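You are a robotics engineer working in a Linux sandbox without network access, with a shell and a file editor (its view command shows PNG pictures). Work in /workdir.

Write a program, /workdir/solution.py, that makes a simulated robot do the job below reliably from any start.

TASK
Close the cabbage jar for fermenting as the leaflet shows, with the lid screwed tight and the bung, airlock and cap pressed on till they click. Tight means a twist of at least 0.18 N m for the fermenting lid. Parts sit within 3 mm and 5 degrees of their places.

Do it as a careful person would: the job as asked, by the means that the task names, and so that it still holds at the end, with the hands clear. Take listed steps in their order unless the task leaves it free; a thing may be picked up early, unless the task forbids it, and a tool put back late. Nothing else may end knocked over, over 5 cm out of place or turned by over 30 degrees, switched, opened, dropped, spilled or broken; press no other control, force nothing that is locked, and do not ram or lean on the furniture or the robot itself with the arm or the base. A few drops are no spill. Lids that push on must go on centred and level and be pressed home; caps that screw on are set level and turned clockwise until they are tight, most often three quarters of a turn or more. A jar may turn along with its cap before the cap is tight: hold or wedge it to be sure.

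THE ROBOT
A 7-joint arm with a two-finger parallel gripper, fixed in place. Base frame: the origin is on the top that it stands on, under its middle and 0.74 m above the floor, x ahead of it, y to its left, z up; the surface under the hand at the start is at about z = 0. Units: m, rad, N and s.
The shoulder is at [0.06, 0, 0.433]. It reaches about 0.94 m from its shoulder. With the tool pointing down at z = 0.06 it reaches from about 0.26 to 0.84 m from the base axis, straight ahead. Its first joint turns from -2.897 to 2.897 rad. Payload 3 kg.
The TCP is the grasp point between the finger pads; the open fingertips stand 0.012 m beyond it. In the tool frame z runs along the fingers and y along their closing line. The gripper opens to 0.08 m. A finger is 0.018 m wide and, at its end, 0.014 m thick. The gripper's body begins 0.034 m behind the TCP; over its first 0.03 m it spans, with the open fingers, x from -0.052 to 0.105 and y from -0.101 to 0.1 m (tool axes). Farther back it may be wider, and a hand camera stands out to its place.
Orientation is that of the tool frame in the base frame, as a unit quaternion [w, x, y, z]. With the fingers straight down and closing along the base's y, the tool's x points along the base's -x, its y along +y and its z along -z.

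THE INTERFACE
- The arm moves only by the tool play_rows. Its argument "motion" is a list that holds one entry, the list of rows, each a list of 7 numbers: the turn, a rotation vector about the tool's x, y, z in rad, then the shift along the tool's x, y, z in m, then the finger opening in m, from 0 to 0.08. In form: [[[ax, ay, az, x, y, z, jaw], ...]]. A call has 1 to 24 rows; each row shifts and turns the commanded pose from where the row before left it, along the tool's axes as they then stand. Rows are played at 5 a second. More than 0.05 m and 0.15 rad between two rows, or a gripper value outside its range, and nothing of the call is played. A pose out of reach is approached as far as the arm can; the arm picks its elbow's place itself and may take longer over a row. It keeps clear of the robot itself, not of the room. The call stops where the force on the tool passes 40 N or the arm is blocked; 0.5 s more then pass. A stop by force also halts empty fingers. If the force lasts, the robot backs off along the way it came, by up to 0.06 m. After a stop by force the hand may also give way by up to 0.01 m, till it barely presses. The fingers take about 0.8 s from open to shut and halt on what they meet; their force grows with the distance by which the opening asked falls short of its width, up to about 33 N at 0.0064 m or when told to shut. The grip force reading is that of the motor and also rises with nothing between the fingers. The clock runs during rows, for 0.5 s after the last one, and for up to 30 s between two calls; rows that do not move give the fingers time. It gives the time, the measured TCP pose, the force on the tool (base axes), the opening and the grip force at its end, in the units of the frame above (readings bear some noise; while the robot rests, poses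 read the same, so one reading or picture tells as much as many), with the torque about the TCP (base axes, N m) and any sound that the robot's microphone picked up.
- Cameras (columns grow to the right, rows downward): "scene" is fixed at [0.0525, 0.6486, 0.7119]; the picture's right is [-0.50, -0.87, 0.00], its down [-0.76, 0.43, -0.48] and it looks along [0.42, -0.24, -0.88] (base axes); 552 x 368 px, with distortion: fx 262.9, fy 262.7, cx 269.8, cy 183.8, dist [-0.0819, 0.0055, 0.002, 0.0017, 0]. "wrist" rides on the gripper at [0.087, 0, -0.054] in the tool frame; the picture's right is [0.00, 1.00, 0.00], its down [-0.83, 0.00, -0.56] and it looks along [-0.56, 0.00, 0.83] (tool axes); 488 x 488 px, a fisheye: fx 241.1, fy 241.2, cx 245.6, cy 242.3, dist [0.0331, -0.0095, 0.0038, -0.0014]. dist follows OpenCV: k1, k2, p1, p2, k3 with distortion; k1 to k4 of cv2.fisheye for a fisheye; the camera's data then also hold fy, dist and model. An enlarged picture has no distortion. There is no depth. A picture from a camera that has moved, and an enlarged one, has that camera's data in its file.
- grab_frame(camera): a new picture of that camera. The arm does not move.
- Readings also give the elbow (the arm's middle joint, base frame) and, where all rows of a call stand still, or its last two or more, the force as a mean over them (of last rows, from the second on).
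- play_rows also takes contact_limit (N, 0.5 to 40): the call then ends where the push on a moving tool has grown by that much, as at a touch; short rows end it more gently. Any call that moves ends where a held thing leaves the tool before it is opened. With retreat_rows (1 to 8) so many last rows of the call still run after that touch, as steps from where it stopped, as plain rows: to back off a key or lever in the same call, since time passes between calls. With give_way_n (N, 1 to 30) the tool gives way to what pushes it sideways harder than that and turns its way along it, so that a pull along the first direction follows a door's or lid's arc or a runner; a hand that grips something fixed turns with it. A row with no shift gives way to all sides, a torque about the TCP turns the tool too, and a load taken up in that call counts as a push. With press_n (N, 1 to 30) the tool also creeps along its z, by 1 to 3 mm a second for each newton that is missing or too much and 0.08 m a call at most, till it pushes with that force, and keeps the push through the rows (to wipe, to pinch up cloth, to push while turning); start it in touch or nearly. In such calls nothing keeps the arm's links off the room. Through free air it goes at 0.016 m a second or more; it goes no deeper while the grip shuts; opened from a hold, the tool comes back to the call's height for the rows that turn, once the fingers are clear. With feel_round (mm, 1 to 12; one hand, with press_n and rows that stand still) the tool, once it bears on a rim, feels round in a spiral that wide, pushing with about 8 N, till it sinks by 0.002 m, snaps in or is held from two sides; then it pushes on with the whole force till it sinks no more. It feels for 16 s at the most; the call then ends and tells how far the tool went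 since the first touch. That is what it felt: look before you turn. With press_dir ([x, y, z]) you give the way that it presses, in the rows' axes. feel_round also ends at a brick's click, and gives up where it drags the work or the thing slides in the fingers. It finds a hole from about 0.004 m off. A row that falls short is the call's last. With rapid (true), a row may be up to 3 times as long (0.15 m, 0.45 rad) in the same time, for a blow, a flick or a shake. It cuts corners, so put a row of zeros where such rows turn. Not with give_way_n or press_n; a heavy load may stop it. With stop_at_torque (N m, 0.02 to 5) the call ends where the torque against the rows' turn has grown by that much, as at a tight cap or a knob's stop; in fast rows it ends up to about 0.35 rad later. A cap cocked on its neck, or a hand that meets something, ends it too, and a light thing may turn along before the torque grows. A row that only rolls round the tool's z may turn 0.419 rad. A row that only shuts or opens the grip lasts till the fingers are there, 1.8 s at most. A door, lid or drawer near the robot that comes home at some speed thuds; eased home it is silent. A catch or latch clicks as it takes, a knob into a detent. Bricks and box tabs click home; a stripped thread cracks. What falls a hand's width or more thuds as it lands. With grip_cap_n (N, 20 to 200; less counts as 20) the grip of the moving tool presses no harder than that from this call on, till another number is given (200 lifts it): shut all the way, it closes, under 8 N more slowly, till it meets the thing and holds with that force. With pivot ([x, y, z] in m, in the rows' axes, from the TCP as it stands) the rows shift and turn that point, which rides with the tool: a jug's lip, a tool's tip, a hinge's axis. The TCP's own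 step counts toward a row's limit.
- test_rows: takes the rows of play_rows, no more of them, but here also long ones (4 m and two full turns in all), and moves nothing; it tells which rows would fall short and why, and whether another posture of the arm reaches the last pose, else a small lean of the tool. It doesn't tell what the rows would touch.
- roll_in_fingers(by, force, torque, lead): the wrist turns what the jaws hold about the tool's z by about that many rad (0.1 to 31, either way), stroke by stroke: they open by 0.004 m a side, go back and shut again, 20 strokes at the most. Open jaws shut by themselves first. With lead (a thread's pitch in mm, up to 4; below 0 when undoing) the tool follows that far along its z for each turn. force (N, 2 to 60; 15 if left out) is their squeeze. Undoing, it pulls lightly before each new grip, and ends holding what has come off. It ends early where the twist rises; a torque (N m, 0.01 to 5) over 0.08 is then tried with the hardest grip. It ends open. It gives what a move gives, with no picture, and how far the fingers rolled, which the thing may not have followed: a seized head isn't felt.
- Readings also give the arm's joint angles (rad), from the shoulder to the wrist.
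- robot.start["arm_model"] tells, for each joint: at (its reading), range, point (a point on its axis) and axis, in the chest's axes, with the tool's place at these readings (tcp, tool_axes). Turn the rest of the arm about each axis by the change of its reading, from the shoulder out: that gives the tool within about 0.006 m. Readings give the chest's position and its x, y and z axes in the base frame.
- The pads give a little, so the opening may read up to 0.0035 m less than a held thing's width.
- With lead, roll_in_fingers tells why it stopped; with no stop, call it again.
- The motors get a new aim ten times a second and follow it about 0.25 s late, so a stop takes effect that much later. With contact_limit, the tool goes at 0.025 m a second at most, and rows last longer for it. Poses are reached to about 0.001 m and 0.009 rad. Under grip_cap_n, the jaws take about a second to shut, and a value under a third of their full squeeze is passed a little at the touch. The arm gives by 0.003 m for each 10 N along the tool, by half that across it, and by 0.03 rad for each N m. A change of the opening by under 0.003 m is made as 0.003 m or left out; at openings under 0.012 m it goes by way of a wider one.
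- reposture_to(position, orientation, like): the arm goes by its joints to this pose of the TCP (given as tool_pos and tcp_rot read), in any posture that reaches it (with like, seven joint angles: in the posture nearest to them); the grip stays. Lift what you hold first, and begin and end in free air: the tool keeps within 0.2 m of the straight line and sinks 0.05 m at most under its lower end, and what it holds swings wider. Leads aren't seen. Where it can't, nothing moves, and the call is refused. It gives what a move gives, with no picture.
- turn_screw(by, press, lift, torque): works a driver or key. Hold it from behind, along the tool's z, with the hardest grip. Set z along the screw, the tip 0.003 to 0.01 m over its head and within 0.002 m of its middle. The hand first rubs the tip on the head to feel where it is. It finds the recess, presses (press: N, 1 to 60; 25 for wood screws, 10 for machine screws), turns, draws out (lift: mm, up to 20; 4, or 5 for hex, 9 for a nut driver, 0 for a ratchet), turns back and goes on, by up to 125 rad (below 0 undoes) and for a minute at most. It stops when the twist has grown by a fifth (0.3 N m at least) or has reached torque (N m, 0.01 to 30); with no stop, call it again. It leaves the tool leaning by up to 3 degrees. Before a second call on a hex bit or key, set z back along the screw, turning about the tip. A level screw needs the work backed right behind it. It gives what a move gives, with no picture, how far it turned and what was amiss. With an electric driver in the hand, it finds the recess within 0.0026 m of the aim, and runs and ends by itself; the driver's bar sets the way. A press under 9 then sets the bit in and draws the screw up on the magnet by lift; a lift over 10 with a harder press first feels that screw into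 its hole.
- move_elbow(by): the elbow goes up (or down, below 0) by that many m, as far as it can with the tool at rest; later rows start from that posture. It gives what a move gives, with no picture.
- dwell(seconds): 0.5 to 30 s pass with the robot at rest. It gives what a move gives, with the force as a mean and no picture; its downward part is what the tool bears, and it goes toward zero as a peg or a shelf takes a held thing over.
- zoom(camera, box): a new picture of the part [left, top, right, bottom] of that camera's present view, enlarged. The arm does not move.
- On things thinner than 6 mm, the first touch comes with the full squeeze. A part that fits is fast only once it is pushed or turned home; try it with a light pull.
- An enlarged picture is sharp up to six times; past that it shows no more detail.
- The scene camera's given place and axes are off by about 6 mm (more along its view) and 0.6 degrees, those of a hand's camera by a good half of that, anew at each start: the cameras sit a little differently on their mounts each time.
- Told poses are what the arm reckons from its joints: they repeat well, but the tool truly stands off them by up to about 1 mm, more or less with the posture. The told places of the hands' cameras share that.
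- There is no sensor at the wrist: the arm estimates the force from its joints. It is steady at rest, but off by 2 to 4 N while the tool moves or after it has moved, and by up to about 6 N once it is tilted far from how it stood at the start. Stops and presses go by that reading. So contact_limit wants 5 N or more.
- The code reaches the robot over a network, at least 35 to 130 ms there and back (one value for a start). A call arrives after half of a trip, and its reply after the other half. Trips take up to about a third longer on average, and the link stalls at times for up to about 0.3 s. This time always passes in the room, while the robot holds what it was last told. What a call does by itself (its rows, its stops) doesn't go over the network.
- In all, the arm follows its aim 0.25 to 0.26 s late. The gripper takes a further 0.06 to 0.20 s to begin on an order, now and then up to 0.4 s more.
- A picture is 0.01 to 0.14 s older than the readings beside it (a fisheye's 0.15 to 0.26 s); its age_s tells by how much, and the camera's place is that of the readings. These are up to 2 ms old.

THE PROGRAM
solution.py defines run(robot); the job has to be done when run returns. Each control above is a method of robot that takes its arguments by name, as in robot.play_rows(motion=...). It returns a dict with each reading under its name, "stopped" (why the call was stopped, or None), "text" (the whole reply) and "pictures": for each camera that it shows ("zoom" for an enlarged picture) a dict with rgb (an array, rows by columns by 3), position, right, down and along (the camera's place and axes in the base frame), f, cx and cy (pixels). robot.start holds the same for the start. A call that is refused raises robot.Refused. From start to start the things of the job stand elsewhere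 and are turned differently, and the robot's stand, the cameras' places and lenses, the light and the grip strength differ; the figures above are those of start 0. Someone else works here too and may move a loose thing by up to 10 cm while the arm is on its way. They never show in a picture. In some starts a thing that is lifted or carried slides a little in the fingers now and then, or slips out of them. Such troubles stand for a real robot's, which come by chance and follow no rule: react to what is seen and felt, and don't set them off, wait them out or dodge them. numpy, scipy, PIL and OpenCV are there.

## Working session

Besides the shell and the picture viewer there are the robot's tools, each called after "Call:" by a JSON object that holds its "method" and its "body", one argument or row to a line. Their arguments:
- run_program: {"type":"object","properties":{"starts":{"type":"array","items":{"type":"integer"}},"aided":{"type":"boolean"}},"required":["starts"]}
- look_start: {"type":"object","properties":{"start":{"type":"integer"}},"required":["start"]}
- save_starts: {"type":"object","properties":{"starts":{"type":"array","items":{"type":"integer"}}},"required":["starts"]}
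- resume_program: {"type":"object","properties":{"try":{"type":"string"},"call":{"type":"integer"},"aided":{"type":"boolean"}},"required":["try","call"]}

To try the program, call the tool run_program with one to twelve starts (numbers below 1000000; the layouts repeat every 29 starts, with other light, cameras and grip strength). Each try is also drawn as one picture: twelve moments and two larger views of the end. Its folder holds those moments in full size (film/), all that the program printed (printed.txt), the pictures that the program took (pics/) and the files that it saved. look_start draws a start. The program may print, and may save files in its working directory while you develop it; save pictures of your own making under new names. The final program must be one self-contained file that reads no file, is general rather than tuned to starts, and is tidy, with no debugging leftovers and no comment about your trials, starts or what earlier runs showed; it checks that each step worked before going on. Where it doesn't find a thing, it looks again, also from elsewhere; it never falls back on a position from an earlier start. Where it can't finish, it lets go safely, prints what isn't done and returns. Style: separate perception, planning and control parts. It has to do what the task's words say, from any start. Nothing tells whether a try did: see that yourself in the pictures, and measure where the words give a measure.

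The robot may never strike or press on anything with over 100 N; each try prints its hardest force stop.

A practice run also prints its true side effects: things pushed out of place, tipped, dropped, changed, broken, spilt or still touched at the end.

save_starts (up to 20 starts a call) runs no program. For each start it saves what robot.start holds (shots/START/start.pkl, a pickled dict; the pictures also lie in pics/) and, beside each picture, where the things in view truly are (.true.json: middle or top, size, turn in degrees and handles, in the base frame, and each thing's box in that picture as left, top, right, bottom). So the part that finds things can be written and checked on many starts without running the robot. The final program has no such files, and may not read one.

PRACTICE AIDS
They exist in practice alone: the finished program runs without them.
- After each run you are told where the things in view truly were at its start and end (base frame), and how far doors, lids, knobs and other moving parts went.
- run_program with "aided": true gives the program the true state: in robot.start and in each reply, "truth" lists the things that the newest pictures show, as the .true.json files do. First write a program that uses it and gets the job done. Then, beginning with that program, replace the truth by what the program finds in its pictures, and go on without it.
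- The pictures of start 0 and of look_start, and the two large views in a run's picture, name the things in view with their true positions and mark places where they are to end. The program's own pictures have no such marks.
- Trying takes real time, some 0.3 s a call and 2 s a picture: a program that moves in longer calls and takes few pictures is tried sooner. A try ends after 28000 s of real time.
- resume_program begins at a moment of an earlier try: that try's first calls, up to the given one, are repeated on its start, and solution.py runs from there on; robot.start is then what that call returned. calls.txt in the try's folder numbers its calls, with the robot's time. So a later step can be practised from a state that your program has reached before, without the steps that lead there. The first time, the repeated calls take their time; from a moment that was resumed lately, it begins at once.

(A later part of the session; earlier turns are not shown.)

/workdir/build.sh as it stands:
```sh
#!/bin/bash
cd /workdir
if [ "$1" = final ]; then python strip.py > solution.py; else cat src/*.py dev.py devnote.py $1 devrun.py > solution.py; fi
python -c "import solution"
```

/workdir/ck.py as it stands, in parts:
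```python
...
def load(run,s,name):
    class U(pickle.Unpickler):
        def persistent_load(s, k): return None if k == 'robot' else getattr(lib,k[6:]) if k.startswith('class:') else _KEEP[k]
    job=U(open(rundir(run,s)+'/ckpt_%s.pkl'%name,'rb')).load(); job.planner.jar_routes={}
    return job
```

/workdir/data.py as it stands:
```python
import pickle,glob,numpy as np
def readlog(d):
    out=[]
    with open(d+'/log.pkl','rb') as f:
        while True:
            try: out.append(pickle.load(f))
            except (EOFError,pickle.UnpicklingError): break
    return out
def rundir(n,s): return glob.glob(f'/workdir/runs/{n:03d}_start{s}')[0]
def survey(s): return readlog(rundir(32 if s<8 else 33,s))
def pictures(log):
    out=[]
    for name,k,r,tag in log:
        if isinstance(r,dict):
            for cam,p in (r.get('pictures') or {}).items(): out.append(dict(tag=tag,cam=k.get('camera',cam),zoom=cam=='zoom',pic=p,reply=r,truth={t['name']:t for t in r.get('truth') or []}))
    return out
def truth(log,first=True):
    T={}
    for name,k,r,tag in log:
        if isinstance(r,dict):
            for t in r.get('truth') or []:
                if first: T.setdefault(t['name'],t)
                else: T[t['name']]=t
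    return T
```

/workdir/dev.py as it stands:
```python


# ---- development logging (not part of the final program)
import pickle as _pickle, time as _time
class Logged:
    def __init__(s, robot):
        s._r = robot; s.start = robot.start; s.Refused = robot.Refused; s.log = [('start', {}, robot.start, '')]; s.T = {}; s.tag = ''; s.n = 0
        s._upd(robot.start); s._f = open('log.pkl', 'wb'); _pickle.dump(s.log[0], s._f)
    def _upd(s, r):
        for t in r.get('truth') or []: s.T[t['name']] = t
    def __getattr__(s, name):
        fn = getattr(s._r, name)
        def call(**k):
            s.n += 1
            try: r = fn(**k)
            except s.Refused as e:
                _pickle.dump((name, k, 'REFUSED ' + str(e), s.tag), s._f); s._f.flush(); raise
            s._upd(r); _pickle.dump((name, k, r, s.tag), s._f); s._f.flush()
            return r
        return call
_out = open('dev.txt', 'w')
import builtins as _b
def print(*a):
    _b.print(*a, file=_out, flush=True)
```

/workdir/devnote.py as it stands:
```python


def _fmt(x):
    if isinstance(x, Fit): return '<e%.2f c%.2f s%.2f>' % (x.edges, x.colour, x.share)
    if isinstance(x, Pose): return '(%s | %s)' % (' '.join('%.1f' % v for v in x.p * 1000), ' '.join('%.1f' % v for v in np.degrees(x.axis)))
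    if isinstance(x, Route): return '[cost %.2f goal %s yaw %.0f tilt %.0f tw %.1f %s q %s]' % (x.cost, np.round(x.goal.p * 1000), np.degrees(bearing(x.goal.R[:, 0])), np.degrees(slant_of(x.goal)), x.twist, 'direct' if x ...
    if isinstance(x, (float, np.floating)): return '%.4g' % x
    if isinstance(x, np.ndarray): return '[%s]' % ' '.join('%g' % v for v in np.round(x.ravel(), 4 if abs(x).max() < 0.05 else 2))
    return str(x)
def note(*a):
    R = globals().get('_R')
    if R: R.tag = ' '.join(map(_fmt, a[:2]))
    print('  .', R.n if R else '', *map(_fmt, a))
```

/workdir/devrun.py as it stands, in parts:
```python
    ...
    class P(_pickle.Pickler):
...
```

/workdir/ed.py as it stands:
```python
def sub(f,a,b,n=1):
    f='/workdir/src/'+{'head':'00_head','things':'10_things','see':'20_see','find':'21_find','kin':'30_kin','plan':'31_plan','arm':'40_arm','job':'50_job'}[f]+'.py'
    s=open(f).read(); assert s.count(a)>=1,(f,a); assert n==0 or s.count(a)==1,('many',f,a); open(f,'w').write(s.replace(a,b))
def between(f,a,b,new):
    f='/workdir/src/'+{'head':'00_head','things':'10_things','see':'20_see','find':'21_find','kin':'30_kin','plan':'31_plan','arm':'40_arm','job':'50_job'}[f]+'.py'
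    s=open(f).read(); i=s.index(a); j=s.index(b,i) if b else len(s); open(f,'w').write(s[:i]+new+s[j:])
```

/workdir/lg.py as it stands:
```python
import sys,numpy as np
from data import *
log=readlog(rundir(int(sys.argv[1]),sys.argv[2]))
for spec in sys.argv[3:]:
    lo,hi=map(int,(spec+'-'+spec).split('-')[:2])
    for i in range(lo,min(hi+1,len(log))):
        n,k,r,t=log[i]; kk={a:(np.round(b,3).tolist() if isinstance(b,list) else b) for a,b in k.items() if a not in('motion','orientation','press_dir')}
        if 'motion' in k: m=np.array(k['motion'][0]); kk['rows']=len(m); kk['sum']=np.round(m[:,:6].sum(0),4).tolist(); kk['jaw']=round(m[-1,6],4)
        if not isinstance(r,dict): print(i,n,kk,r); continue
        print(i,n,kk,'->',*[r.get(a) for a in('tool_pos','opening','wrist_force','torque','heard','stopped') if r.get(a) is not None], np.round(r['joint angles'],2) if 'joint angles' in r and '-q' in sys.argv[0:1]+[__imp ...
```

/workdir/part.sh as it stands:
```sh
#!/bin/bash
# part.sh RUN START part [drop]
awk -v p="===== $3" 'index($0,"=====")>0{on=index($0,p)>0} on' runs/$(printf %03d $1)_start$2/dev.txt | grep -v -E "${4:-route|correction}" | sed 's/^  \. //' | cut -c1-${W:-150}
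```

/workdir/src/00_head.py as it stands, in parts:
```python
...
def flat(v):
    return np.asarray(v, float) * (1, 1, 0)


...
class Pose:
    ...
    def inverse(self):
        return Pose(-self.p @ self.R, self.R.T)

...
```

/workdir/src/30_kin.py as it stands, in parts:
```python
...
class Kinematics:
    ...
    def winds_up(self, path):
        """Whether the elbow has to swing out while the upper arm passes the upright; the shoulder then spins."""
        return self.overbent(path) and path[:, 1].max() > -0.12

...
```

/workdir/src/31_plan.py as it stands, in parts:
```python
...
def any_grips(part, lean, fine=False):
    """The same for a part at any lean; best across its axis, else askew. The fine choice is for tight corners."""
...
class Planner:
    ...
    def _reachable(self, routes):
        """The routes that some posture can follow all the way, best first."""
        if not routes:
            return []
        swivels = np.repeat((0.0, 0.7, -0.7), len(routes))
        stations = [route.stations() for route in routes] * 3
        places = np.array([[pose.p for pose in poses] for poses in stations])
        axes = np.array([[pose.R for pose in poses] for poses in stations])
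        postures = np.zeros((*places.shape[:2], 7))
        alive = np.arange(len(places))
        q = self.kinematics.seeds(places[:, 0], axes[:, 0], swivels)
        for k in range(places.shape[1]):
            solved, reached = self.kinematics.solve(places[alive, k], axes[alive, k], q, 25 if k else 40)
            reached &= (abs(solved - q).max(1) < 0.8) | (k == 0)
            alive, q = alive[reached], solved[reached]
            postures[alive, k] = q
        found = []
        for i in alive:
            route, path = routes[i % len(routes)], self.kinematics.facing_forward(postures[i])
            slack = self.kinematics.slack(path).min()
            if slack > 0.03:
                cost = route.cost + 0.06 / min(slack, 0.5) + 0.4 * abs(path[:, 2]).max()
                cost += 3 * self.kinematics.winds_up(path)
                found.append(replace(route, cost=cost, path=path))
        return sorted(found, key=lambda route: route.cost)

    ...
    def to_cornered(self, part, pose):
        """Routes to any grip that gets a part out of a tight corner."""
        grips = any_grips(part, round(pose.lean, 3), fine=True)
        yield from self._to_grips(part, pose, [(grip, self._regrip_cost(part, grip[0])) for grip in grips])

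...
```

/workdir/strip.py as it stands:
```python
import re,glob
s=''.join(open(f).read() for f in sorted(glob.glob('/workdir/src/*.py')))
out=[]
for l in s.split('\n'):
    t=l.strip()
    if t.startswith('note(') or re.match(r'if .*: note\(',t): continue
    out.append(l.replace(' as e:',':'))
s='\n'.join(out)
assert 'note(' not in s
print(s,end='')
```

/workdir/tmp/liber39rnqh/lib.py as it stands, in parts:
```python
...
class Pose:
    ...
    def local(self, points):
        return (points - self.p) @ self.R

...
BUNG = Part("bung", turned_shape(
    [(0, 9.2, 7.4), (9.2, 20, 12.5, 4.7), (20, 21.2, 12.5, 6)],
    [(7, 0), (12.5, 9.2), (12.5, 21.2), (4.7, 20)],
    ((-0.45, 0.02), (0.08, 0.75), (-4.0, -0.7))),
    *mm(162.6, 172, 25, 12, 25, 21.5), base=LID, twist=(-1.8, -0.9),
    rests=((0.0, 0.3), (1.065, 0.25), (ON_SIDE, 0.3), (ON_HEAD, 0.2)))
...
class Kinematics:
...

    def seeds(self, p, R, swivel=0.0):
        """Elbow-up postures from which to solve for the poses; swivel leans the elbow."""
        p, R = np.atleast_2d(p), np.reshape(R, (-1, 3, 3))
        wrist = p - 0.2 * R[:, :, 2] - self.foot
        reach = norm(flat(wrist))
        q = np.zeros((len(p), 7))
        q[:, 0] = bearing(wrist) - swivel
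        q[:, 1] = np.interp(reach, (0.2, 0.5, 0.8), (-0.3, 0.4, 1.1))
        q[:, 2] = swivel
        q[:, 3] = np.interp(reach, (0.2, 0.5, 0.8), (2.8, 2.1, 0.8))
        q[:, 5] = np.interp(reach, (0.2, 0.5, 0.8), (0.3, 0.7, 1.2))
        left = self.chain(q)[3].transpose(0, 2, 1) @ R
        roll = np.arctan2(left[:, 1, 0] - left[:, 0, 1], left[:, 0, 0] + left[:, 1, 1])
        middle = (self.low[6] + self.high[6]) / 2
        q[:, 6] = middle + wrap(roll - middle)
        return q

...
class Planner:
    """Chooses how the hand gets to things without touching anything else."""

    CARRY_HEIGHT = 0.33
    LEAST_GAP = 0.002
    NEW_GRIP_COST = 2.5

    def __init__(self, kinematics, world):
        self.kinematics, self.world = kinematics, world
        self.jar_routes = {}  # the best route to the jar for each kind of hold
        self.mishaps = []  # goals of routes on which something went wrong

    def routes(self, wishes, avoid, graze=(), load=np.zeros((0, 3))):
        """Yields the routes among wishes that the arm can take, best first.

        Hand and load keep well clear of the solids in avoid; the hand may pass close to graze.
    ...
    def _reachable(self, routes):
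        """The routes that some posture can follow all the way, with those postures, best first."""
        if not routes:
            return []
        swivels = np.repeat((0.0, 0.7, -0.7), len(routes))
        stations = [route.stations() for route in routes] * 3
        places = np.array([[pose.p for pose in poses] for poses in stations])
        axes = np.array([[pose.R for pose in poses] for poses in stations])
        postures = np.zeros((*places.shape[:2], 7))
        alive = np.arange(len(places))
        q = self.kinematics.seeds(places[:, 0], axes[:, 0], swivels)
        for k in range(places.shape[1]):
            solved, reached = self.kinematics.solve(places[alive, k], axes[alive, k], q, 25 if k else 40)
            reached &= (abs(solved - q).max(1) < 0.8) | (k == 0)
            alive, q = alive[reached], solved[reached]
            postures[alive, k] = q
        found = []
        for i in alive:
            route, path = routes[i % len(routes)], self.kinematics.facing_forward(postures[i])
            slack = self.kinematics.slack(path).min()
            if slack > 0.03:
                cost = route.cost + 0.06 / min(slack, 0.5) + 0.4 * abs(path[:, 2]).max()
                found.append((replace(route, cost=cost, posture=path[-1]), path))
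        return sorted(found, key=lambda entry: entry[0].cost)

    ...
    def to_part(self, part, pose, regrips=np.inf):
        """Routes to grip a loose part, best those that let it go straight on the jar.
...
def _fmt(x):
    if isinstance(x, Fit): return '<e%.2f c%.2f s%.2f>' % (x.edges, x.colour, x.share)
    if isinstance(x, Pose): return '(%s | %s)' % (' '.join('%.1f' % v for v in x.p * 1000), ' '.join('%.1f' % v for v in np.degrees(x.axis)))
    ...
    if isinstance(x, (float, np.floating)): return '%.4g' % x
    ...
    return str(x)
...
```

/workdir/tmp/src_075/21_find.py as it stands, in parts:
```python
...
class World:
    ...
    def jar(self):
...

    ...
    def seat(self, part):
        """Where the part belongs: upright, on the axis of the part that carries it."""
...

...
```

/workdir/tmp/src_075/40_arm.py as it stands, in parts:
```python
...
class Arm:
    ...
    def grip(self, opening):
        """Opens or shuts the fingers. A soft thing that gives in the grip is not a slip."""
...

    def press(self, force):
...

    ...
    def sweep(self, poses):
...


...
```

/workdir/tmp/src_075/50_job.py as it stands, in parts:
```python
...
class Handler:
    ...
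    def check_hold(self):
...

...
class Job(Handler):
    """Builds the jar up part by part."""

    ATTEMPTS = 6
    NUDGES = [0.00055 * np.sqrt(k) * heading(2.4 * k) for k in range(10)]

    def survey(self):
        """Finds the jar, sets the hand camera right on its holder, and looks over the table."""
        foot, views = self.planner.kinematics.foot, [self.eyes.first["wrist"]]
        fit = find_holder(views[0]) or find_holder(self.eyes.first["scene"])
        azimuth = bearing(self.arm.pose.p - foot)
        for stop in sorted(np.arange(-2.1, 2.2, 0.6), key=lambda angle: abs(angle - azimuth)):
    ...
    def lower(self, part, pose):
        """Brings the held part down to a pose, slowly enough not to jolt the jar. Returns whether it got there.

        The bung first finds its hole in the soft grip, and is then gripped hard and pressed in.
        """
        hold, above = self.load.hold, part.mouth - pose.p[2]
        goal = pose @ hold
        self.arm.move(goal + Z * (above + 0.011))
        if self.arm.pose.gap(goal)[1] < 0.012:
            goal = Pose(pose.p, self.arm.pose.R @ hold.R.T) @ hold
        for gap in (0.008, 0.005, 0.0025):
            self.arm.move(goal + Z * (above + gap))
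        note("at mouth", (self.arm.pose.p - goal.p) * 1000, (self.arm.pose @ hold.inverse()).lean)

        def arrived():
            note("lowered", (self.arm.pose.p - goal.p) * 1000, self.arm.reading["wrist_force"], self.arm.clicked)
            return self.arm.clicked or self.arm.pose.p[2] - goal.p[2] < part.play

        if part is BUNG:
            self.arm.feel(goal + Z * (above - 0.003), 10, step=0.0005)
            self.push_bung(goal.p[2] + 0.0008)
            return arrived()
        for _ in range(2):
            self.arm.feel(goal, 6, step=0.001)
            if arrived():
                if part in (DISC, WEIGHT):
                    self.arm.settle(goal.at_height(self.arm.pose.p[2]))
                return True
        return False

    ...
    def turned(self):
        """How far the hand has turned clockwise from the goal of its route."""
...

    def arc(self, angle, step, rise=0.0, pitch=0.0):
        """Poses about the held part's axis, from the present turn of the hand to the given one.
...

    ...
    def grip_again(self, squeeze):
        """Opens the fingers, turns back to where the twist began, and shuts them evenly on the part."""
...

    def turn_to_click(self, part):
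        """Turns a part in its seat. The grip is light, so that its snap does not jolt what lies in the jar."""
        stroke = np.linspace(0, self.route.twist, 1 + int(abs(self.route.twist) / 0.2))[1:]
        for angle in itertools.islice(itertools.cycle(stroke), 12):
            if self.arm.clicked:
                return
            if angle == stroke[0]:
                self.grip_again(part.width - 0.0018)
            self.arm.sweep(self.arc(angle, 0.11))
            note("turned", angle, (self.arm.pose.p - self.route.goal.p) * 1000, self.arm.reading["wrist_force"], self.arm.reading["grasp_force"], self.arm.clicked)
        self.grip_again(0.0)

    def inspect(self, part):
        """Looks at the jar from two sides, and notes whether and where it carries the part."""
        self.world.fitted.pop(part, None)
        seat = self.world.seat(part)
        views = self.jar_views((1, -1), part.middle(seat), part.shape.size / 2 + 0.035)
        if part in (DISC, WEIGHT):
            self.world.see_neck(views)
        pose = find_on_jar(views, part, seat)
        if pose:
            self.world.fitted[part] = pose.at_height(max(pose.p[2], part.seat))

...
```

View /workdir/runs/076_start16/film/11_559s.png

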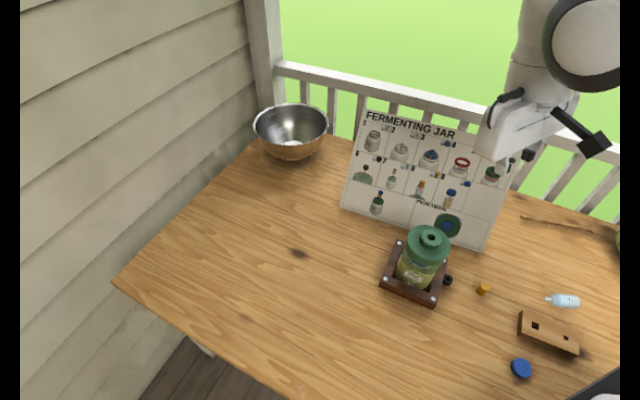

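```bash
cd /workdir; cat > e1.py <<'EOF'
from ed import *
sub('kin','''    def seeds(self, p, R, swivel=0.0):
        """Elbow-up postures from which to solve for the poses; swivel leans the elbow."""''',
'''    def seeds(self, p, R, swivel, flip):
        """Elbow-up postures from which to solve for the poses; swivel leans the elbow, flip rolls the forearm."""''')
sub('kin','''        q[:, 5] = np.interp(reach, (0.2, 0.5, 0.8), (0.3, 0.7, 1.2))
''','''        q[:, 4] = flip
        q[:, 5] = np.where(flip, 0.3, np.interp(reach, (0.2, 0.5, 0.8), (0.3, 0.7, 1.2)))
''')
sub('plan','''        swivels = np.repeat((0.0, 0.7, -0.7), len(routes))
        stations = [route.stations() for route in routes] * 3
''','''        swivels, flips = np.repeat(self.ARM_SHAPES, len(routes), 0).T
        stations = [route.stations() for route in routes] * len(self.ARM_SHAPES)
''')
sub('plan','''axes[:, 0], swivels)''','''axes[:, 0], swivels, flips)''')
sub('plan','''                cost += 3 * self.kinematics.winds_up(path)
''','''                cost += 3 * self.kinematics.winds_up(path) + 2 * bool(flips[i])
''')
sub('plan','''    NEW_GRIP_COST = 2.5
''','''    NEW_GRIP_COST = 2.5
    ARM_SHAPES = ((0, 0), (0.7, 0), (-0.7, 0), (0, 2.4), (0, -2.4))  # swivel of the elbow, flip of the wrist
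''')
EOF
python e1.py; grep -n "seeds(" src/*.py; ./build.sh; cat > t67.py <<'EOF'
from ck import *
from lib import _fmt
job=load(76,16,'bung'); w,P=job.world,job.planner; k=P.kinematics
pose=w.loose[BUNG]; print(_fmt(pose), w.holder.local(pose.p), list(p.name for p in w.loose))
t0=time.time()
for r in itertools.islice(P.to_part(BUNG,pose),5):
    print('part',_fmt(r),r.gap,time.time()-t0)
g=any_grips(BUNG,0.0,True); print(len(g),time.time()-t0)
for r in itertools.islice(P.to_cornered(BUNG,pose),5):
    print(_fmt(r),r.gap,time.time()-t0); print(np.round(r.path,2))
EOF
python t67.py; cat ck.py
```

```text
src/30_kin.py:70:    def seeds(self, p, R, swivel, flip):
src/31_plan.py:199:        q = self.kinematics.seeds(places[:, 0], axes[:, 0], swivels, flips)
(458.5 75.2 -0.0 | 0.0 0.0 57.3) [-0.08393717 -0.01667394 -0.00064641] ['bung', 'airlock', 'bell', 'cap']
14688 3.9737741947174072
[cost 9.87 goal [456.  72.  25.] yaw -130 tilt -17 tw 0.0 REGRIP q [-0.3 -0.5  0.5  2.8  0.7  0.7 -1.3]] 0.0027717076379671843 45.589314222335815
[[ 0.13  0.72  0.11  2.28  2.27  0.14 -2.93]
 [ 0.1   0.67  0.14  2.32  2.24  0.13 -2.9 ]
 [ 0.05  0.61  0.18  2.36  2.19  0.11 -2.87]
 [ 0.    0.56  0.23  2.41  2.14  0.08 -2.82]
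 [-0.17  0.44  0.43  2.5   1.93  0.01 -2.6 ]
 [-0.38  0.3   0.65  2.66  1.45 -0.   -2.09]
 [-0.32  0.03  0.58  2.78  1.07  0.18 -1.66]
 [-0.3  -0.25  0.51  2.83  0.83  0.42 -1.41]
 [-0.33 -0.48  0.48  2.8   0.71  0.67 -1.29]]
from dv import *
import pickle,lib
from lib import _fmt
_KEEP = {k: v for k, v in vars(lib).items() if isinstance(v, (Part, Shape))}
_KEEP.update({'STAND%d' % i: s for i, s in enumerate(STAND)})
def load(run,s,name):
    class U(pickle.Unpickler):
        def persistent_load(s, k): return None if k == 'robot' else getattr(lib,k[6:]) if k.startswith('class:') else _KEEP[k]
    job=U(open(rundir(run,s)+'/ckpt_%s.pkl'%name,'rb')).load(); job.planner.jar_routes={}
    return job
```

```bash
cd /workdir; cat res.py x6.py x10.py; ./build.sh "res.py x10.py"; grep -n "=====" runs/076_start16/dev.txt
```

```text
def _resume(robot):
    import glob
    t, p = robot.start['time'], robot.start['tool_pos']
    best_ = None
    for path in sorted(glob.glob('/workdir/runs/*/ckpt_*.pkl'), reverse=True):
        try: meta = _pickle.load(open(path + '.meta', 'rb'))
        except Exception: continue
        d = abs(meta[0] - t) / 1000 + norm(np.array(meta[1]) - p) + 0.01 * norm(np.array(meta[2]) - robot.start['joint angles'])
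        if best_ is None or d < best_[0]: best_ = d, path
    note('resume from', best_, t)
    job = _load(best_[1], robot)
    job.arm.reading = robot.start
    job.arm.slipped = False; job.planner.mishaps = []; job.planner.jar_routes = {}
    w = job.world
    if not hasattr(w, 'wall'):
        place, across = w.leaflet.p, w.leaflet.R[:, 1]
        w.wall = w.table.edge(place, across * np.sign(across @ (place - w.holder.p)))
    name = best_[1].split('ckpt_')[1][:-4]
    return job, [part for part in PARTS[[p.name.split()[-1] for p in PARTS].index(name):]]

def run(robot):
    job, todo = _resume(robot)
    job.planner.jar_routes = {}
    try:
        while todo:
            note("=====", todo[0].name)
            job.complete(todo[0])
            todo.pop(0)
        print("The jar is closed.")
    except Trouble as trouble:
        print(f"Stopped: {trouble}. Not done: {', '.join(part.name for part in todo)}.")

def run(robot):
    job, todo = _resume(robot)
    job.planner.jar_routes = {}
    note("=====", todo[0].name)
    job.complete(todo[0])
    print("done")
21:  . 25 ===== follower disc
36:  . 72 ===== weight
49:  . 109 ===== rim seal
74:  . 176 ===== lid
95:  . 223 ===== bung
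```

Call:
{"method": "resume_program", "body": {
  "try": "076_start16",
  "call": 223,
  "aided": true
}}

```text
start 16: the program ran to its end; ended at 498 s after 73 calls; force stops 0; side effects: none; picture: runs/077_start16/film.png
truly, at the start (base frame, m): follower disc middle [0.751, 0.318, 0.025], turned -101.0 degrees; stoneware weight middle [0.562, 0.486, 0.02], turned 70.0 degrees; rim seal middle [0.709, 0.457, 0.006], turned 42.0 degrees; airlock bell middle [0.408, 0.003, 0.016], turned -131.0 degrees; fermenting lid middle [0.396, 0.295, 0.021], turned -140.0 degrees; rubber bung middle [0.459, 0.074, 0.011], turned 171.0 degrees; airlock middle [0.313, -0.167, 0.017], turned 63.0 degrees; airlock cap middle [0.225, 0.034, 0.008], turned -141.0 degrees; cabbage jar middle [0.506, 0.145, 0.079], turned -135.0 degrees; leaflet middle [0.712, 0.022, 0.133], turned -132.0 degrees
truly, at the end (base frame, m): follower disc middle [0.507, 0.145, 0.119], turned -24.0 degrees; stoneware weight middle [0.507, 0.146, 0.119], turned 36.0 degrees; airlock bell middle [0.408, 0.003, 0.016], turned -131.0 degrees; fermenting lid middle [0.506, 0.145, 0.151], turned -121.0 degrees; rubber bung middle [0.506, 0.145, 0.174], turned -131.0 degrees; airlock middle [0.313, -0.167, 0.017], turned 63.0 degrees; airlock cap middle [0.225, 0.034, 0.008], turned -141.0 degrees; cabbage jar middle [0.506, 0.145, 0.079], turned -138.0 degrees; leaflet middle [0.712, 0.022, 0.133], turned -132.0 degrees
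done
```

```bash
cd /workdir; cut -c1-200 runs/077_start16/dev.txt | head -90
```

```text
  . 0 resume from (np.float64(0.00024494897427830217), '/workdir/runs/076_start16/ckpt_bung.pkl') 364.2
  . 0 ===== bung
  . 0 route [cost 9.87 goal [456.  72.  25.] yaw -130 tilt -17 tw 0.0 REGRIP q [-0.3 -0.5  0.5  2.8  0.7  0.7 -1.3]] (-1, -1)
  . 8 close look bung <e0.93 c0.92 s1.00> 0.0<e0.93 c0.92 s1.00> 1.1<e0.41 c0.68 s1.00> 1.1<e0.38 c0.70 s1.00> 1.1<e0.37 c0.69 s1.00> 1.6<e0.43 c0.82 s1.00>
  . 8 correction 0.0007138 0 0.002772
  . 12 gripped bung 0.022 2.9 [-0 -0.0008 -0.0006]
  . 13 route [cost 0.43 goal [374. 383.  25.] yaw 45 tilt -17 tw 0.0 direct q [ 0.9  0.1  0.   2.1  0.   1.2 -3.1]] (-2, -3)
  . 24 route [cost 0.71 goal [371. 380.  25.] yaw -90 tilt 0 tw 0.0 direct q [ 0.9 -0.  -0.   2.4 -0.   0.8 -0.7]] (-1, -1)
  . 32 close look bung <e0.94 c0.98 s1.00> 0.0<e0.94 c0.98 s1.00> 1.1<e0.37 c0.77 s1.00> 1.6<e0.39 c0.71 s1.00>
  . 32 correction 0.001383 0 0.05
  . 36 gripped bung 0.0209 4.9 [-0.0003 -0.0002 0.0002]
  . 37 route [cost 0.57 goal [506. 146. 188.] yaw 120 tilt 0 tw -1.8 direct q [ 0.7 -0.1 -0.4  2.4 -0.1  0.8  1.4]] (-3, -4)
  . 44 in hand bung <e0.88 c0.97 s0.76> shift [-0.11 0.18 -0.19] turn [0.08 -0.44 0]
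  . 48 at mouth [-0.1 0.02 11.95] 0.002996
  . 51 pressed 10 [0.13 -0.11 0.15] [-3.0, -0.8, 11.0] False
  . 53 eased [0.33 -0.11 0.15] [0.9, 0.6, 1.1]
  . 53 lowered [0.4 -0.08 0.15] [0.9, 0.6, 1.1] False
  . 57 in hand bung <e0.87 c0.80 s1.00> shift [-0.08 0.58 2.67] turn [-0.23 0.31 -0]
  . 60 settled [0.22 0.18 0.28]
  . 61 gripped again [0.18 0.04 0.38] 0.0235 0.2 [0.0, -0.2, 0.3]
  . 62 turned -0.2 [0.36 -0.28 0.01] [-0.1, -0.8, -0.6] 0.5 False
  . 63 turned -0.4 [-0.51 -0.14 -0.29] [0.1, -0.8, -1.5] 0.3 False
  . 64 turned -0.6 [-0.47 -0.52 -0.18] [-0.6, -3.8, -0.2] 4 True
  . 65 route [cost 0.42 goal [506. 146. 344.] yaw -90 tilt 0 tw 0.0 direct q [ 0.3 -0.1  0.   2.4 -0.   0.8 -1.3]] (-1, -1)
  . 70 route [cost 0.62 goal [506. 146. 344.] yaw 90 tilt 0 tw 0.0 direct q [ 0.3 -0.1  0.   2.4 -0.   0.8  1.9]] (-1, -1)
  . 73 on jar bung <e0.92 c0.98 s1.00> (0.0 0.2 0.8 | -0.5 1.2 57.3)
done
  . 73 cpu 42.1
```

```bash
cd /workdir; W=200 ./part.sh 76 19 bung route | head -60; python lg.py 76 19 342-356 | cut -c1-330; cat t64.py
```

```text
312 ===== bung
321 close look bung <e0.94 c0.98 s1.00> 0.0<e0.94 c0.98 s1.00> 1.1<e0.41 c0.70 s1.00> 1.1<e0.37 c0.76 s1.00> 1.1<e0.36 c0.73 s1.00> 1.6<e0.43 c0.79 s1.00> 1.6<e0.28 c0.74 s1.00> 1.6<e0.30 c0.79 s1.00>
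321 correction 8.61e-05 0 0.004205
325 gripped bung 0.0217 3.1 [0.0005 -0.0001 0.0005]
333 in hand bung <e0.78 c0.79 s0.83> shift [0.19 0.23 -0.03] turn [-0.17 0.19 0.05]
337 at mouth [0.76 0.11 12.03] 0.003437
340 pressed 10 [-0.87 0.06 7.03] [-4.5, 0.1, 6.3] False
341 pressed 15 [-1.07 0.16 2.53] [-5.8, -0.3, 2.3] False
342 pressed 20 [0.03 -0.94 0.63] [-7.4, 1.5, 21.7] False
344 eased [0.03 -0.94 0.63] [-2.1, -2.5, 2.6]
344 lowered [-0.04 -0.99 0.63] [-2.1, -2.5, 2.6] False
348 in hand bung <e0.71 c0.52 s1.00> shift [1.87 1.71 1.15] turn [-0.06 -0.25 0.02]
351 settled [0.1 -0.05 0.1]
353 gripped again [-1.42 -1.19 -1.52] 0.0245 5.2 [-1.4, -3.5, -1.0]
354 turned -0.2 [0.23 -0.19 1.79] [-0.7, -1.4, -2.0] 3.5 True
363 on jar bung <e0.61 c0.96 s1.00> (-0.2 -0.1 0.8 | 0.3 0.4 57.3)
342 play_rows {'press_n': 20, 'rows': 8, 'sum': [0.0, 0.0, 0.0, 0.0, 0.0, 0.0], 'jaw': np.float64(0.0)} -> [0.3302, -0.0318, 0.1903] 0.0224 [-7.4, 1.5, 21.7] [0.18, 0.04, 0.15]  
343 play_rows {'press_n': 4, 'rows': 8, 'sum': [0.0, 0.0, 0.0, 0.0, 0.0, 0.0], 'jaw': np.float64(0.0)} -> [0.3302, -0.0317, 0.1903] 0.0224 [-2.7, -2.3, 1.9] [0.01, 0.05, 0.15]  
344 play_rows {'rows': 1, 'sum': [0.0, 0.0, 0.0, -0.0002, -0.0, -0.0005], 'jaw': np.float64(0.0)} -> [0.3302, -0.0318, 0.1903] 0.0224 [-2.1, -2.5, 2.6] [0.05, -0.06, 0.09]  
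345 play_rows {'rows': 1, 'sum': [0.0, 0.0, 0.0, 0.0, 0.0, 0.0], 'jaw': np.float64(0.041)} -> [0.3301, -0.0319, 0.1903] 0.0413 [-1.3, 0.7, -1.2] [0.01, -0.09, 0.06]  
346 play_rows {'rows': 1, 'sum': [-0.0029, -0.0019, -0.0025, -0.0017, -0.0006, -0.0026], 'jaw': np.float64(0.041)} -> [0.3309, -0.0299, 0.1922] 0.0413 [-1.6, -0.4, -2.4] [0.13, -0.35, -0.04]  
347 dwell {'seconds': 0.5} -> [0.3308, -0.03, 0.1921] 0.0413 [-1.6, -0.4, -2.3] [0.14, -0.35, -0.04]  
348 zoom {'camera': 'wrist', 'box': [160, 221, 328, 389]} ->  
349 play_rows {'rows': 1, 'sum': [-0.0021, -0.0013, -0.0019, 0.002, 0.0018, 0.0011], 'jaw': np.float64(0.041)} -> [0.3296, -0.0319, 0.1905] 0.0413 [-1.3, -0.5, -1.8] [0.14, -0.14, -0.01]  
350 play_rows {'rows': 1, 'sum': [0.01, 0.0017, 0.0053, 0.0003, -0.0001, -0.0], 'jaw': np.float64(0.041)} -> [0.3294, -0.0317, 0.1905] 0.0413 [-1.3, -0.4, -1.3] [0.16, -0.2, -0.02]  
351 play_rows {'rows': 1, 'sum': [-0.0021, -0.0013, -0.0019, 0.0004, -0.0001, -0.0001], 'jaw': np.float64(0.041)} -> [0.3301, -0.0323, 0.1903] 0.0413 [-1.0, -0.7, -2.2] [0.15, -0.1, -0.17]  
352 play_rows {'rows': 1, 'sum': [0.0, 0.0, 0.0, 0.0, 0.0, 0.0], 'jaw': np.float64(0.0232)} -> [0.3304, -0.0317, 0.1921] 0.0245 [-2.4, -3.7, -0.6] [0.21, 0.06, -0.01] snap stopped in row 1: the force on the tool passed its limit at 387 N (the readings are from after the stop); the commanded pose is now the measured one  
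353 play_rows {'rows': 1, 'sum': [0.0, 0.0, 0.0, 0.0, 0.0, 0.0], 'jaw': np.float64(0.0232)} -> [0.3306, -0.0309, 0.1923] 0.0245 [-1.4, -3.5, -1.0] [0.15, 0.01, -0.01]  
354 play_rows {'rows': 2, 'sum': [-0.0558, -0.0003, -0.1892, 0.0009, 0.0012, -0.0003], 'jaw': np.float64(0.0232)} -> [0.3304, -0.0324, 0.1922] 0.0241 [-0.7, -1.4, -2.0] [0.24, 0.03, 0.01]  
355 play_rows {'rows': 1, 'sum': [0.0, 0.0, 0.0, 0.0, 0.0, 0.0], 'jaw': np.float64(0.037)} -> [0.3304, -0.0324, 0.1922] 0.0371 [-0.2, 0.3, -2.0] [0.24, 0.03, 0.01]  
356 play_rows {'rows': 2, 'sum': [0.0, 0.0, 0.0, -0.0071, -0.0001, -0.0225], 'jaw': np.float64(0.037)} -> [0.3303, -0.0321, 0.2156] 0.0371 [-0.8, -0.1, -1.4] [0.31, -0.23, -0.36]  
import sys,glob,numpy as np
from data import *
for run in map(int,sys.argv[1:]):
  for d in sorted(glob.glob('runs/%03d_start*'%int(run))):
    try: log=readlog(d)
    except Exception as e: continue
    T={};prev=None
    for i,(n,k,r,tag) in enumerate(log):
        if not isinstance(r,dict): continue
        old=dict(T)
        for t in r.get('truth') or []: T[t['name'].split()[-1]]=t
        if 'snap' in str(r.get('heard')) and 'bung' in T and 'lid' in T and 'bung' in old and T['bung']['centre'][2]>0.16 and ('airlock' not in T or T['airlock']['centre'][2]<0.1):
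            rel=lambda T:(T['bung']['yaw']-T['lid']['yaw']+45)%90-45
            rows=np.array(k.get('motion',[[[0]*7]])[0])
            print(d[5:],i,'rel %.0f -> %.0f'%(rel(old),rel(T)),'press',k.get('press_n'),'turn %.2f'%rows[:,2].sum(),'jaw %.4f'%rows[-1,6],'grasp',r['grasp_force'],(r['stopped'] or '')[:70])
```

```bash
cd /workdir; python t64.py 72 74 76 | cut -c1-150; ls runs/07[2-6]_start*/ckpt_bung.pkl; for d in runs/074_start* runs/072_start*; do echo $d $(grep "===== bung" $d/dev.txt); done
```

```text
072_start61 290 rel -28 -> -6 press None turn -0.20 jaw 0.0232 grasp 31.1 
072_start63 364 rel -24 -> -8 press None turn -0.20 jaw 0.0232 grasp 33.3 
072_start64 235 rel -28 -> -8 press None turn -0.20 jaw 0.0232 grasp 4.3 
072_start65 244 rel -23 -> -1 press None turn -0.20 jaw 0.0232 grasp 9.6 
072_start66 229 rel -28 -> -11 press None turn -0.20 jaw 0.0232 grasp 0.3 
072_start67 223 rel -24 -> -7 press None turn -0.20 jaw 0.0232 grasp 37.8 
072_start68 367 rel -23 -> -1 press None turn -0.22 jaw 0.0232 grasp 6.4 
072_start69 319 rel -29 -> -9 press None turn -0.21 jaw 0.0232 grasp 6.3 
074_start70 253 rel -21 -> -3 press None turn -0.20 jaw 0.0232 grasp 7.3 
074_start71 231 rel -23 -> -4 press None turn -0.20 jaw 0.0232 grasp 38.7 stopped in row 2: the held thing left the tool; the commanded pose is 
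074_start72 226 rel -1 -> -1 press 20 turn 0.00 jaw 0.0000 grasp 34.1 
074_start87 272 rel -28 -> -6 press None turn -0.20 jaw 0.0232 grasp 3.9 
074_start88 239 rel -32 -> -12 press None turn -0.20 jaw 0.0232 grasp 2.7 
074_start89 242 rel -22 -> -1 press None turn -0.20 jaw 0.0232 grasp 26.1 
076_start19 352 rel -26 -> -7 press None turn 0.00 jaw 0.0232 grasp 5.2 stopped in row 1: the force on the tool passed its limit at 387 N (the
runs/072_start61/ckpt_bung.pkl
runs/072_start63/ckpt_bung.pkl
runs/072_start64/ckpt_bung.pkl
runs/072_start65/ckpt_bung.pkl
runs/072_start66/ckpt_bung.pkl
runs/072_start67/ckpt_bung.pkl
runs/072_start68/ckpt_bung.pkl
runs/072_start69/ckpt_bung.pkl
runs/074_start70/ckpt_bung.pkl
runs/074_start71/ckpt_bung.pkl
runs/074_start72/ckpt_bung.pkl
runs/074_start87/ckpt_bung.pkl
runs/074_start88/ckpt_bung.pkl
runs/074_start89/ckpt_bung.pkl
runs/076_start16/ckpt_bung.pkl
runs/076_start19/ckpt_bung.pkl
runs/074_start70 . 213 ===== bung
runs/074_start71 . 193 ===== bung
runs/074_start72 . 197 ===== bung
runs/074_start87 . 228 ===== bung
runs/074_start88 . 203 ===== bung
runs/074_start89 . 186 ===== bung
runs/072_start61 . 201 ===== bung
runs/072_start63 . 202 ===== bung
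runs/072_start64 . 196 ===== bung
runs/072_start65 . 200 ===== bung
runs/072_start66 . 185 ===== bung
runs/072_start67 . 181 ===== bung
runs/072_start68 . 326 ===== bung
runs/072_start69 . 280 ===== bung
```

```bash
cd /workdir; cat > e2.py <<'EOF'
from ed import *
between('job','    def turn_to_click(self, part):','    def inspect(self, part):','''    def loosen(self, squeeze):
        """Eases the grip without letting go, and centres the twist on the part as it stands."""
        self.arm.grip(squeeze)
        self.check_hold()
        foot = self.load.hold.inverse().p
        self.route.goal += flat(self.arm.pose @ foot - self.route.goal @ foot)

    def turn_to_click(self, part):
        """Turns a part in its seat. The grip is light, so that its snap does not jolt what lies in the jar."""
        for take_hold in (self.loosen, self.grip_again, self.grip_again):
            if not self.arm.clicked:
                take_hold(part.width - 0.0018)
                note("light", self.arm.opening, self.arm.reading["grasp_force"], self.arm.reading["wrist_force"], self.arm.clicked)
            while not self.arm.clicked and self.turned() > self.route.twist + 0.05:
                self.arm.sweep(self.arc(max(self.turned() - 0.2, self.route.twist), 0.11))
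                note("turned", self.turned(), (self.arm.pose.p - self.route.goal.p) * 1000, self.arm.reading["wrist_force"], self.arm.reading["grasp_force"], self.arm.clicked)
        if not self.arm.clicked:
            self.grip_again(0.0)

''')
sub('job','ATTEMPTS = 6','ATTEMPTS = 10')
EOF
cat ed.py; python e2.py; sed -n '/def loosen/,/def inspect/p' src/50_job.py
```

```text
def sub(f,a,b,n=1):
    f='/workdir/src/'+{'head':'00_head','things':'10_things','see':'20_see','find':'21_find','kin':'30_kin','plan':'31_plan','arm':'40_arm','job':'50_job'}[f]+'.py'
    s=open(f).read(); assert s.count(a)>=1,(f,a); assert n==0 or s.count(a)==1,('many',f,a); open(f,'w').write(s.replace(a,b))
def between(f,a,b,new):
    f='/workdir/src/'+{'head':'00_head','things':'10_things','see':'20_see','find':'21_find','kin':'30_kin','plan':'31_plan','arm':'40_arm','job':'50_job'}[f]+'.py'
    s=open(f).read(); i=s.index(a); j=s.index(b,i) if b else len(s); open(f,'w').write(s[:i]+new+s[j:])
    def loosen(self, squeeze):
        """Eases the grip without letting go, and centres the twist on the part as it stands."""
        self.arm.grip(squeeze)
        self.check_hold()
        foot = self.load.hold.inverse().p
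        self.route.goal += flat(self.arm.pose @ foot - self.route.goal @ foot)

    def turn_to_click(self, part):
        """Turns a part in its seat. The grip is light, so that its snap does not jolt what lies in the jar."""
        for take_hold in (self.loosen, self.grip_again, self.grip_again):
            if not self.arm.clicked:
                take_hold(part.width - 0.0018)
                note("light", self.arm.opening, self.arm.reading["grasp_force"], self.arm.reading["wrist_force"], self.arm.clicked)
            while not self.arm.clicked and self.turned() > self.route.twist + 0.05:
                self.arm.sweep(self.arc(max(self.turned() - 0.2, self.route.twist), 0.11))
                note("turned", self.turned(), (self.arm.pose.p - self.route.goal.p) * 1000, self.arm.reading["wrist_force"], self.arm.reading["grasp_force"], self.arm.clicked)
        if not self.arm.clicked:
            self.grip_again(0.0)

    def inspect(self, part):
```

```bash
cd /workdir; cat > e3.py <<'EOF'
from ed import *
between('job','    def turn_to_click(self, part):','    def inspect(self, part):','''    def turn_to_click(self, part):
        """Turns a part in its seat. The grip is light, so that its snap does not jolt what lies in the jar."""
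        for take_hold in (self.loosen, self.grip_again, self.grip_again):
            take_hold(part.width - 0.0018)
            note("light", self.arm.opening, self.arm.reading["grasp_force"], self.arm.reading["wrist_force"], self.arm.clicked)
            start, end = self.turned(), self.route.twist
            for angle in np.linspace(start, end, 2 + int(abs(end - start) / 0.21))[1:]:
                if not self.arm.clicked:
                    self.arm.sweep(self.arc(angle, 0.11))
                    note("turned", angle, (self.arm.pose.p - self.route.goal.p) * 1000, self.arm.reading["wrist_force"], self.arm.reading["grasp_force"], self.arm.clicked)
            if self.arm.clicked:
                return
        self.grip_again(0.0)

''')
sub('job','''        if part is BUNG:
            self.turn_to_click(part)
        if not self.arm.clicked:
            self.press((10''','''        if part is BUNG and not self.arm.clicked:
            self.turn_to_click(part)
        if not self.arm.clicked:
            self.press((10''')
EOF
python e3.py; ./build.sh "res.py x10.py"
```

```text
(no output)
```

Call:
{"method": "resume_program", "body": {
  "try": "076_start19",
  "call": 312,
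  "aided": true
}}

```text
start 19: the program ran to its end; ended at 582 s after 43 calls; force stops 0; side effects: none; picture: runs/078_start19/film.png
truly, at the start (base frame, m): follower disc middle [0.252, 0.162, 0.025], turned -16.0 degrees; stoneware weight middle [0.306, 0.336, 0.02], turned 130.0 degrees; rim seal middle [0.358, 0.111, 0.006], turned -36.0 degrees; airlock bell middle [0.43, -0.055, 0.016], turned -44.0 degrees; fermenting lid middle [0.56, 0.218, 0.021], turned -171.0 degrees; rubber bung middle [0.202, -0.117, 0.011], turned 105.0 degrees; airlock middle [-0.001, -0.393, 0.017], turned 117.0 degrees; airlock cap middle [0.298, -0.163, 0.008], turned -101.0 degrees; leaflet middle [0.589, -0.217, 0.133], turned -141.0 degrees; cabbage jar middle [0.329, -0.032, 0.079], turned -135.0 degrees
truly, at the end (base frame, m): follower disc middle [0.329, -0.032, 0.119], turned -51.0 degrees; stoneware weight middle [0.329, -0.03, 0.119], turned 125.0 degrees; airlock bell middle [0.43, -0.055, 0.016], turned -44.0 degrees; fermenting lid middle [0.329, -0.032, 0.151], turned 122.0 degrees; rubber bung middle [0.329, -0.032, 0.174], turned 112.0 degrees; airlock middle [-0.001, -0.393, 0.017], turned 117.0 degrees; airlock cap middle [0.298, -0.163, 0.008], turned -101.0 degrees; cabbage jar middle [0.329, -0.032, 0.079], turned -140.0 degrees; leaflet middle [0.589, -0.217, 0.133], turned -141.0 degrees
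done
```

```bash
cd /workdir; cut -c1-200 runs/078_start19/dev.txt | grep -v route | head -50
```

```text
  . 0 resume from (np.float64(0.00047416573867733894), '/workdir/runs/076_start19/ckpt_bung.pkl') 514.3
  . 0 ===== bung
  . 9 close look bung <e0.93 c0.97 s1.00> 0.0<e0.93 c0.97 s1.00> 1.1<e0.44 c0.69 s1.00> 1.1<e0.36 c0.77 s1.00> 1.1<e0.36 c0.76 s1.00> 1.6<e0.42 c0.80 s1.00> 1.6<e0.29 c0.75 s1.00> 1.6<e0.30 c0.76 s1.0
  . 9 correction 0.0003717 0 0.004205
  . 13 gripped bung 0.0217 2.9 [0.0002 -0.0002 0.0003]
  . 21 in hand bung <e0.81 c0.78 s0.83> shift [0.34 0.12 -0.17] turn [0.01 0.4 -0]
  . 25 at mouth [-0.43 0.56 11.53] 0.005216
  . 28 pressed 10 [0.01 -0.47 0.43] [-4.9, -2.7, 11.3] False
  . 30 eased [0.01 -0.47 0.43] [-0.8, -0.2, 0.0]
  . 30 lowered [-0.13 -0.44 0.43] [-0.8, -0.2, 0.0] False
  . 33 in hand bung <e0.65 c0.40 s0.90> shift [0.48 0.06 -0.36] turn [0.16 0.38 -0.05]
  . 33 light 0.0238 4 [-2.8, -1.2, -0.7] False
  . 34 turned -0.1978 [0.19 -0.88 1.11] [-3.5, -3.4, -0.1] 3.2 True
  . 43 on jar bung <e0.75 c0.97 s1.00> (-0.2 0.0 0.5 | 0.5 0.7 57.3)
done
  . 43 cpu 11.46
```

```bash
cd /workdir; ./build.sh; awk 'length>120 && !/note\(/' src/*.py
```

```text
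(no output)
```

Call:
{"method": "run_program", "body": {
  "starts": [20,45,48,49],
  "aided": true
}}

```text
start 20: the program ran to its end; ended at 944 s after 322 calls; force stops 0; side effects: none; picture: runs/079_start20/film.png
truly, at the start (base frame, m): follower disc middle [0.654, 0.151, 0.025], turned -137.0 degrees; stoneware weight middle [0.221, 0.058, 0.02], turned 19.0 degrees; rim seal middle [0.433, -0.024, 0.006], turned -118.0 degrees; airlock bell middle [0.216, -0.186, 0.016], turned -117.0 degrees; fermenting lid middle [0.415, 0.154, 0.021], turned 142.0 degrees; rubber bung middle [0.194, -0.132, 0.011], turned -143.0 degrees; airlock middle [0.254, -0.223, 0.017], turned -131.0 degrees; airlock cap middle [-0.055, -0.216, 0.008], turned -129.0 degrees; leaflet middle [0.556, -0.196, 0.133], turned -146.0 degrees; cabbage jar middle [0.293, -0.067, 0.079], turned -135.0 degrees
truly, at the end (base frame, m): follower disc middle [0.294, -0.067, 0.119], turned 7.0 degrees; stoneware weight middle [0.294, -0.067, 0.119], turned -80.0 degrees; airlock bell middle [0.216, -0.186, 0.016], turned -117.0 degrees; fermenting lid middle [0.293, -0.067, 0.151], turned -53.0 degrees; rubber bung middle [0.194, -0.132, 0.011], turned -143.0 degrees; airlock middle [0.254, -0.223, 0.017], turned -131.0 degrees; airlock cap middle [-0.055, -0.216, 0.008], turned -129.0 degrees; cabbage jar middle [0.293, -0.067, 0.079], turned -140.0 degrees; drying block middle [0.049, -0.29, 0.011], turned -135.0 degrees; leaflet middle [0.556, -0.196, 0.133], turned -146.0 degrees
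bung: the hand finds no clear way
bung: the hand finds no clear way
bung: the hand finds no clear way
bung: the hand finds no clear way
bung: the hand finds no clear way
Stopped: the bung could not be put on. Not done: bung, airlock, bell, cap.

start 45: the program ran to its end; ended at 665 s after 379 calls; force stops 0; side effects: none; picture: runs/079_start45/film.png
truly, at the start (base frame, m): follower disc middle [0.751, 0.318, 0.025], turned -101.0 degrees; stoneware weight middle [0.562, 0.486, 0.02], turned 70.0 degrees; rim seal middle [0.709, 0.457, 0.006], turned 42.0 degrees; airlock bell middle [0.408, 0.003, 0.016], turned -131.0 degrees; fermenting lid middle [0.396, 0.295, 0.021], turned -140.0 degrees; rubber bung middle [0.459, 0.074, 0.011], turned 171.0 degrees; airlock middle [0.313, -0.167, 0.017], turned 63.0 degrees; airlock cap middle [0.225, 0.034, 0.008], turned -141.0 degrees; cabbage jar middle [0.506, 0.145, 0.079], turned -135.0 degrees
truly, at the end (base frame, m): follower disc middle [0.506, 0.143, 0.119], turned -115.0 degrees; stoneware weight middle [0.505, 0.143, 0.119], turned 54.0 degrees; airlock bell middle [0.505, 0.145, 0.218], turned 153.0 degrees; fermenting lid middle [0.506, 0.145, 0.151], turned -84.0 degrees; rubber bung middle [0.506, 0.145, 0.173], turned -174.0 degrees; airlock middle [0.506, 0.145, 0.207], turned 15.0 degrees; airlock cap middle [0.506, 0.145, 0.243], turned -141.0 degrees; cabbage jar middle [0.506, 0.145, 0.079], turned -140.0 degrees; leaflet middle [0.712, 0.022, 0.133], turned -132.0 degrees
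The jar is closed.

start 48: the program ran to its end; ended at 730 s after 423 calls; force stops 0; side effects: none; picture: runs/079_start48/film.png
truly, at the start (base frame, m): follower disc middle [0.252, 0.162, 0.025], turned -16.0 degrees; stoneware weight middle [0.306, 0.336, 0.02], turned 130.0 degrees; rim seal middle [0.358, 0.111, 0.006], turned -36.0 degrees; airlock bell middle [0.43, -0.055, 0.016], turned -44.0 degrees; fermenting lid middle [0.56, 0.218, 0.021], turned -171.0 degrees; rubber bung middle [0.202, -0.117, 0.011], turned 105.0 degrees; airlock middle [-0.001, -0.393, 0.017], turned 117.0 degrees; airlock cap middle [0.298, -0.163, 0.008], turned -101.0 degrees; leaflet middle [0.589, -0.217, 0.133], turned -141.0 degrees; cabbage jar middle [0.329, -0.032, 0.079], turned -135.0 degrees
truly, at the end (base frame, m): follower disc middle [0.328, -0.031, 0.119], turned -50.0 degrees; stoneware weight middle [0.328, -0.032, 0.119], turned 126.0 degrees; airlock bell middle [0.326, -0.032, 0.217], turned 1.0 degrees; fermenting lid middle [0.329, -0.032, 0.151], turned -2.0 degrees; rubber bung middle [0.329, -0.032, 0.173], turned 176.0 degrees; airlock middle [0.329, -0.032, 0.206], turned -15.0 degrees; airlock cap middle [0.329, -0.032, 0.243], turned 44.0 degrees; cabbage jar middle [0.329, -0.032, 0.079], turned -140.0 degrees; leaflet middle [0.589, -0.217, 0.133], turned -141.0 degrees
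The jar is closed.

start 49: the program ran to its end; ended at 910 s after 320 calls; force stops 0; side effects: none; picture: runs/079_start49/film.png
truly, at the start (base frame, m): follower disc middle [0.654, 0.151, 0.025], turned -137.0 degrees; stoneware weight middle [0.221, 0.058, 0.02], turned 19.0 degrees; rim seal middle [0.433, -0.024, 0.006], turned -118.0 degrees; airlock bell middle [0.216, -0.186, 0.016], turned -117.0 degrees; fermenting lid middle [0.415, 0.154, 0.021], turned 142.0 degrees; rubber bung middle [0.194, -0.132, 0.011], turned -143.0 degrees; airlock middle [0.254, -0.223, 0.017], turned -131.0 degrees; airlock cap middle [-0.055, -0.216, 0.008], turned -129.0 degrees; cabbage jar middle [0.293, -0.067, 0.079], turned -135.0 degrees
truly, at the end (base frame, m): follower disc middle [0.293, -0.067, 0.119], turned 9.0 degrees; stoneware weight middle [0.292, -0.067, 0.119], turned -80.0 degrees; airlock bell middle [0.216, -0.186, 0.016], turned -117.0 degrees; fermenting lid middle [0.293, -0.067, 0.151], turned -64.0 degrees; rubber bung middle [0.194, -0.132, 0.011], turned -143.0 degrees; airlock middle [0.254, -0.223, 0.017], turned -131.0 degrees; airlock cap middle [-0.055, -0.216, 0.008], turned -129.0 degrees; cabbage jar middle [0.293, -0.067, 0.079], turned -139.0 degrees; drying block middle [0.049, -0.29, 0.011], turned -135.0 degrees; leaflet middle [0.556, -0.196, 0.133], turned -146.0 degrees
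bung: the hand finds no clear way
bung: the hand finds no clear way
bung: the hand finds no clear way
bung: the hand finds no clear way
bung: the hand finds no clear way
Stopped: the bung could not be put on. Not done: bung, airlock, bell, cap.
```

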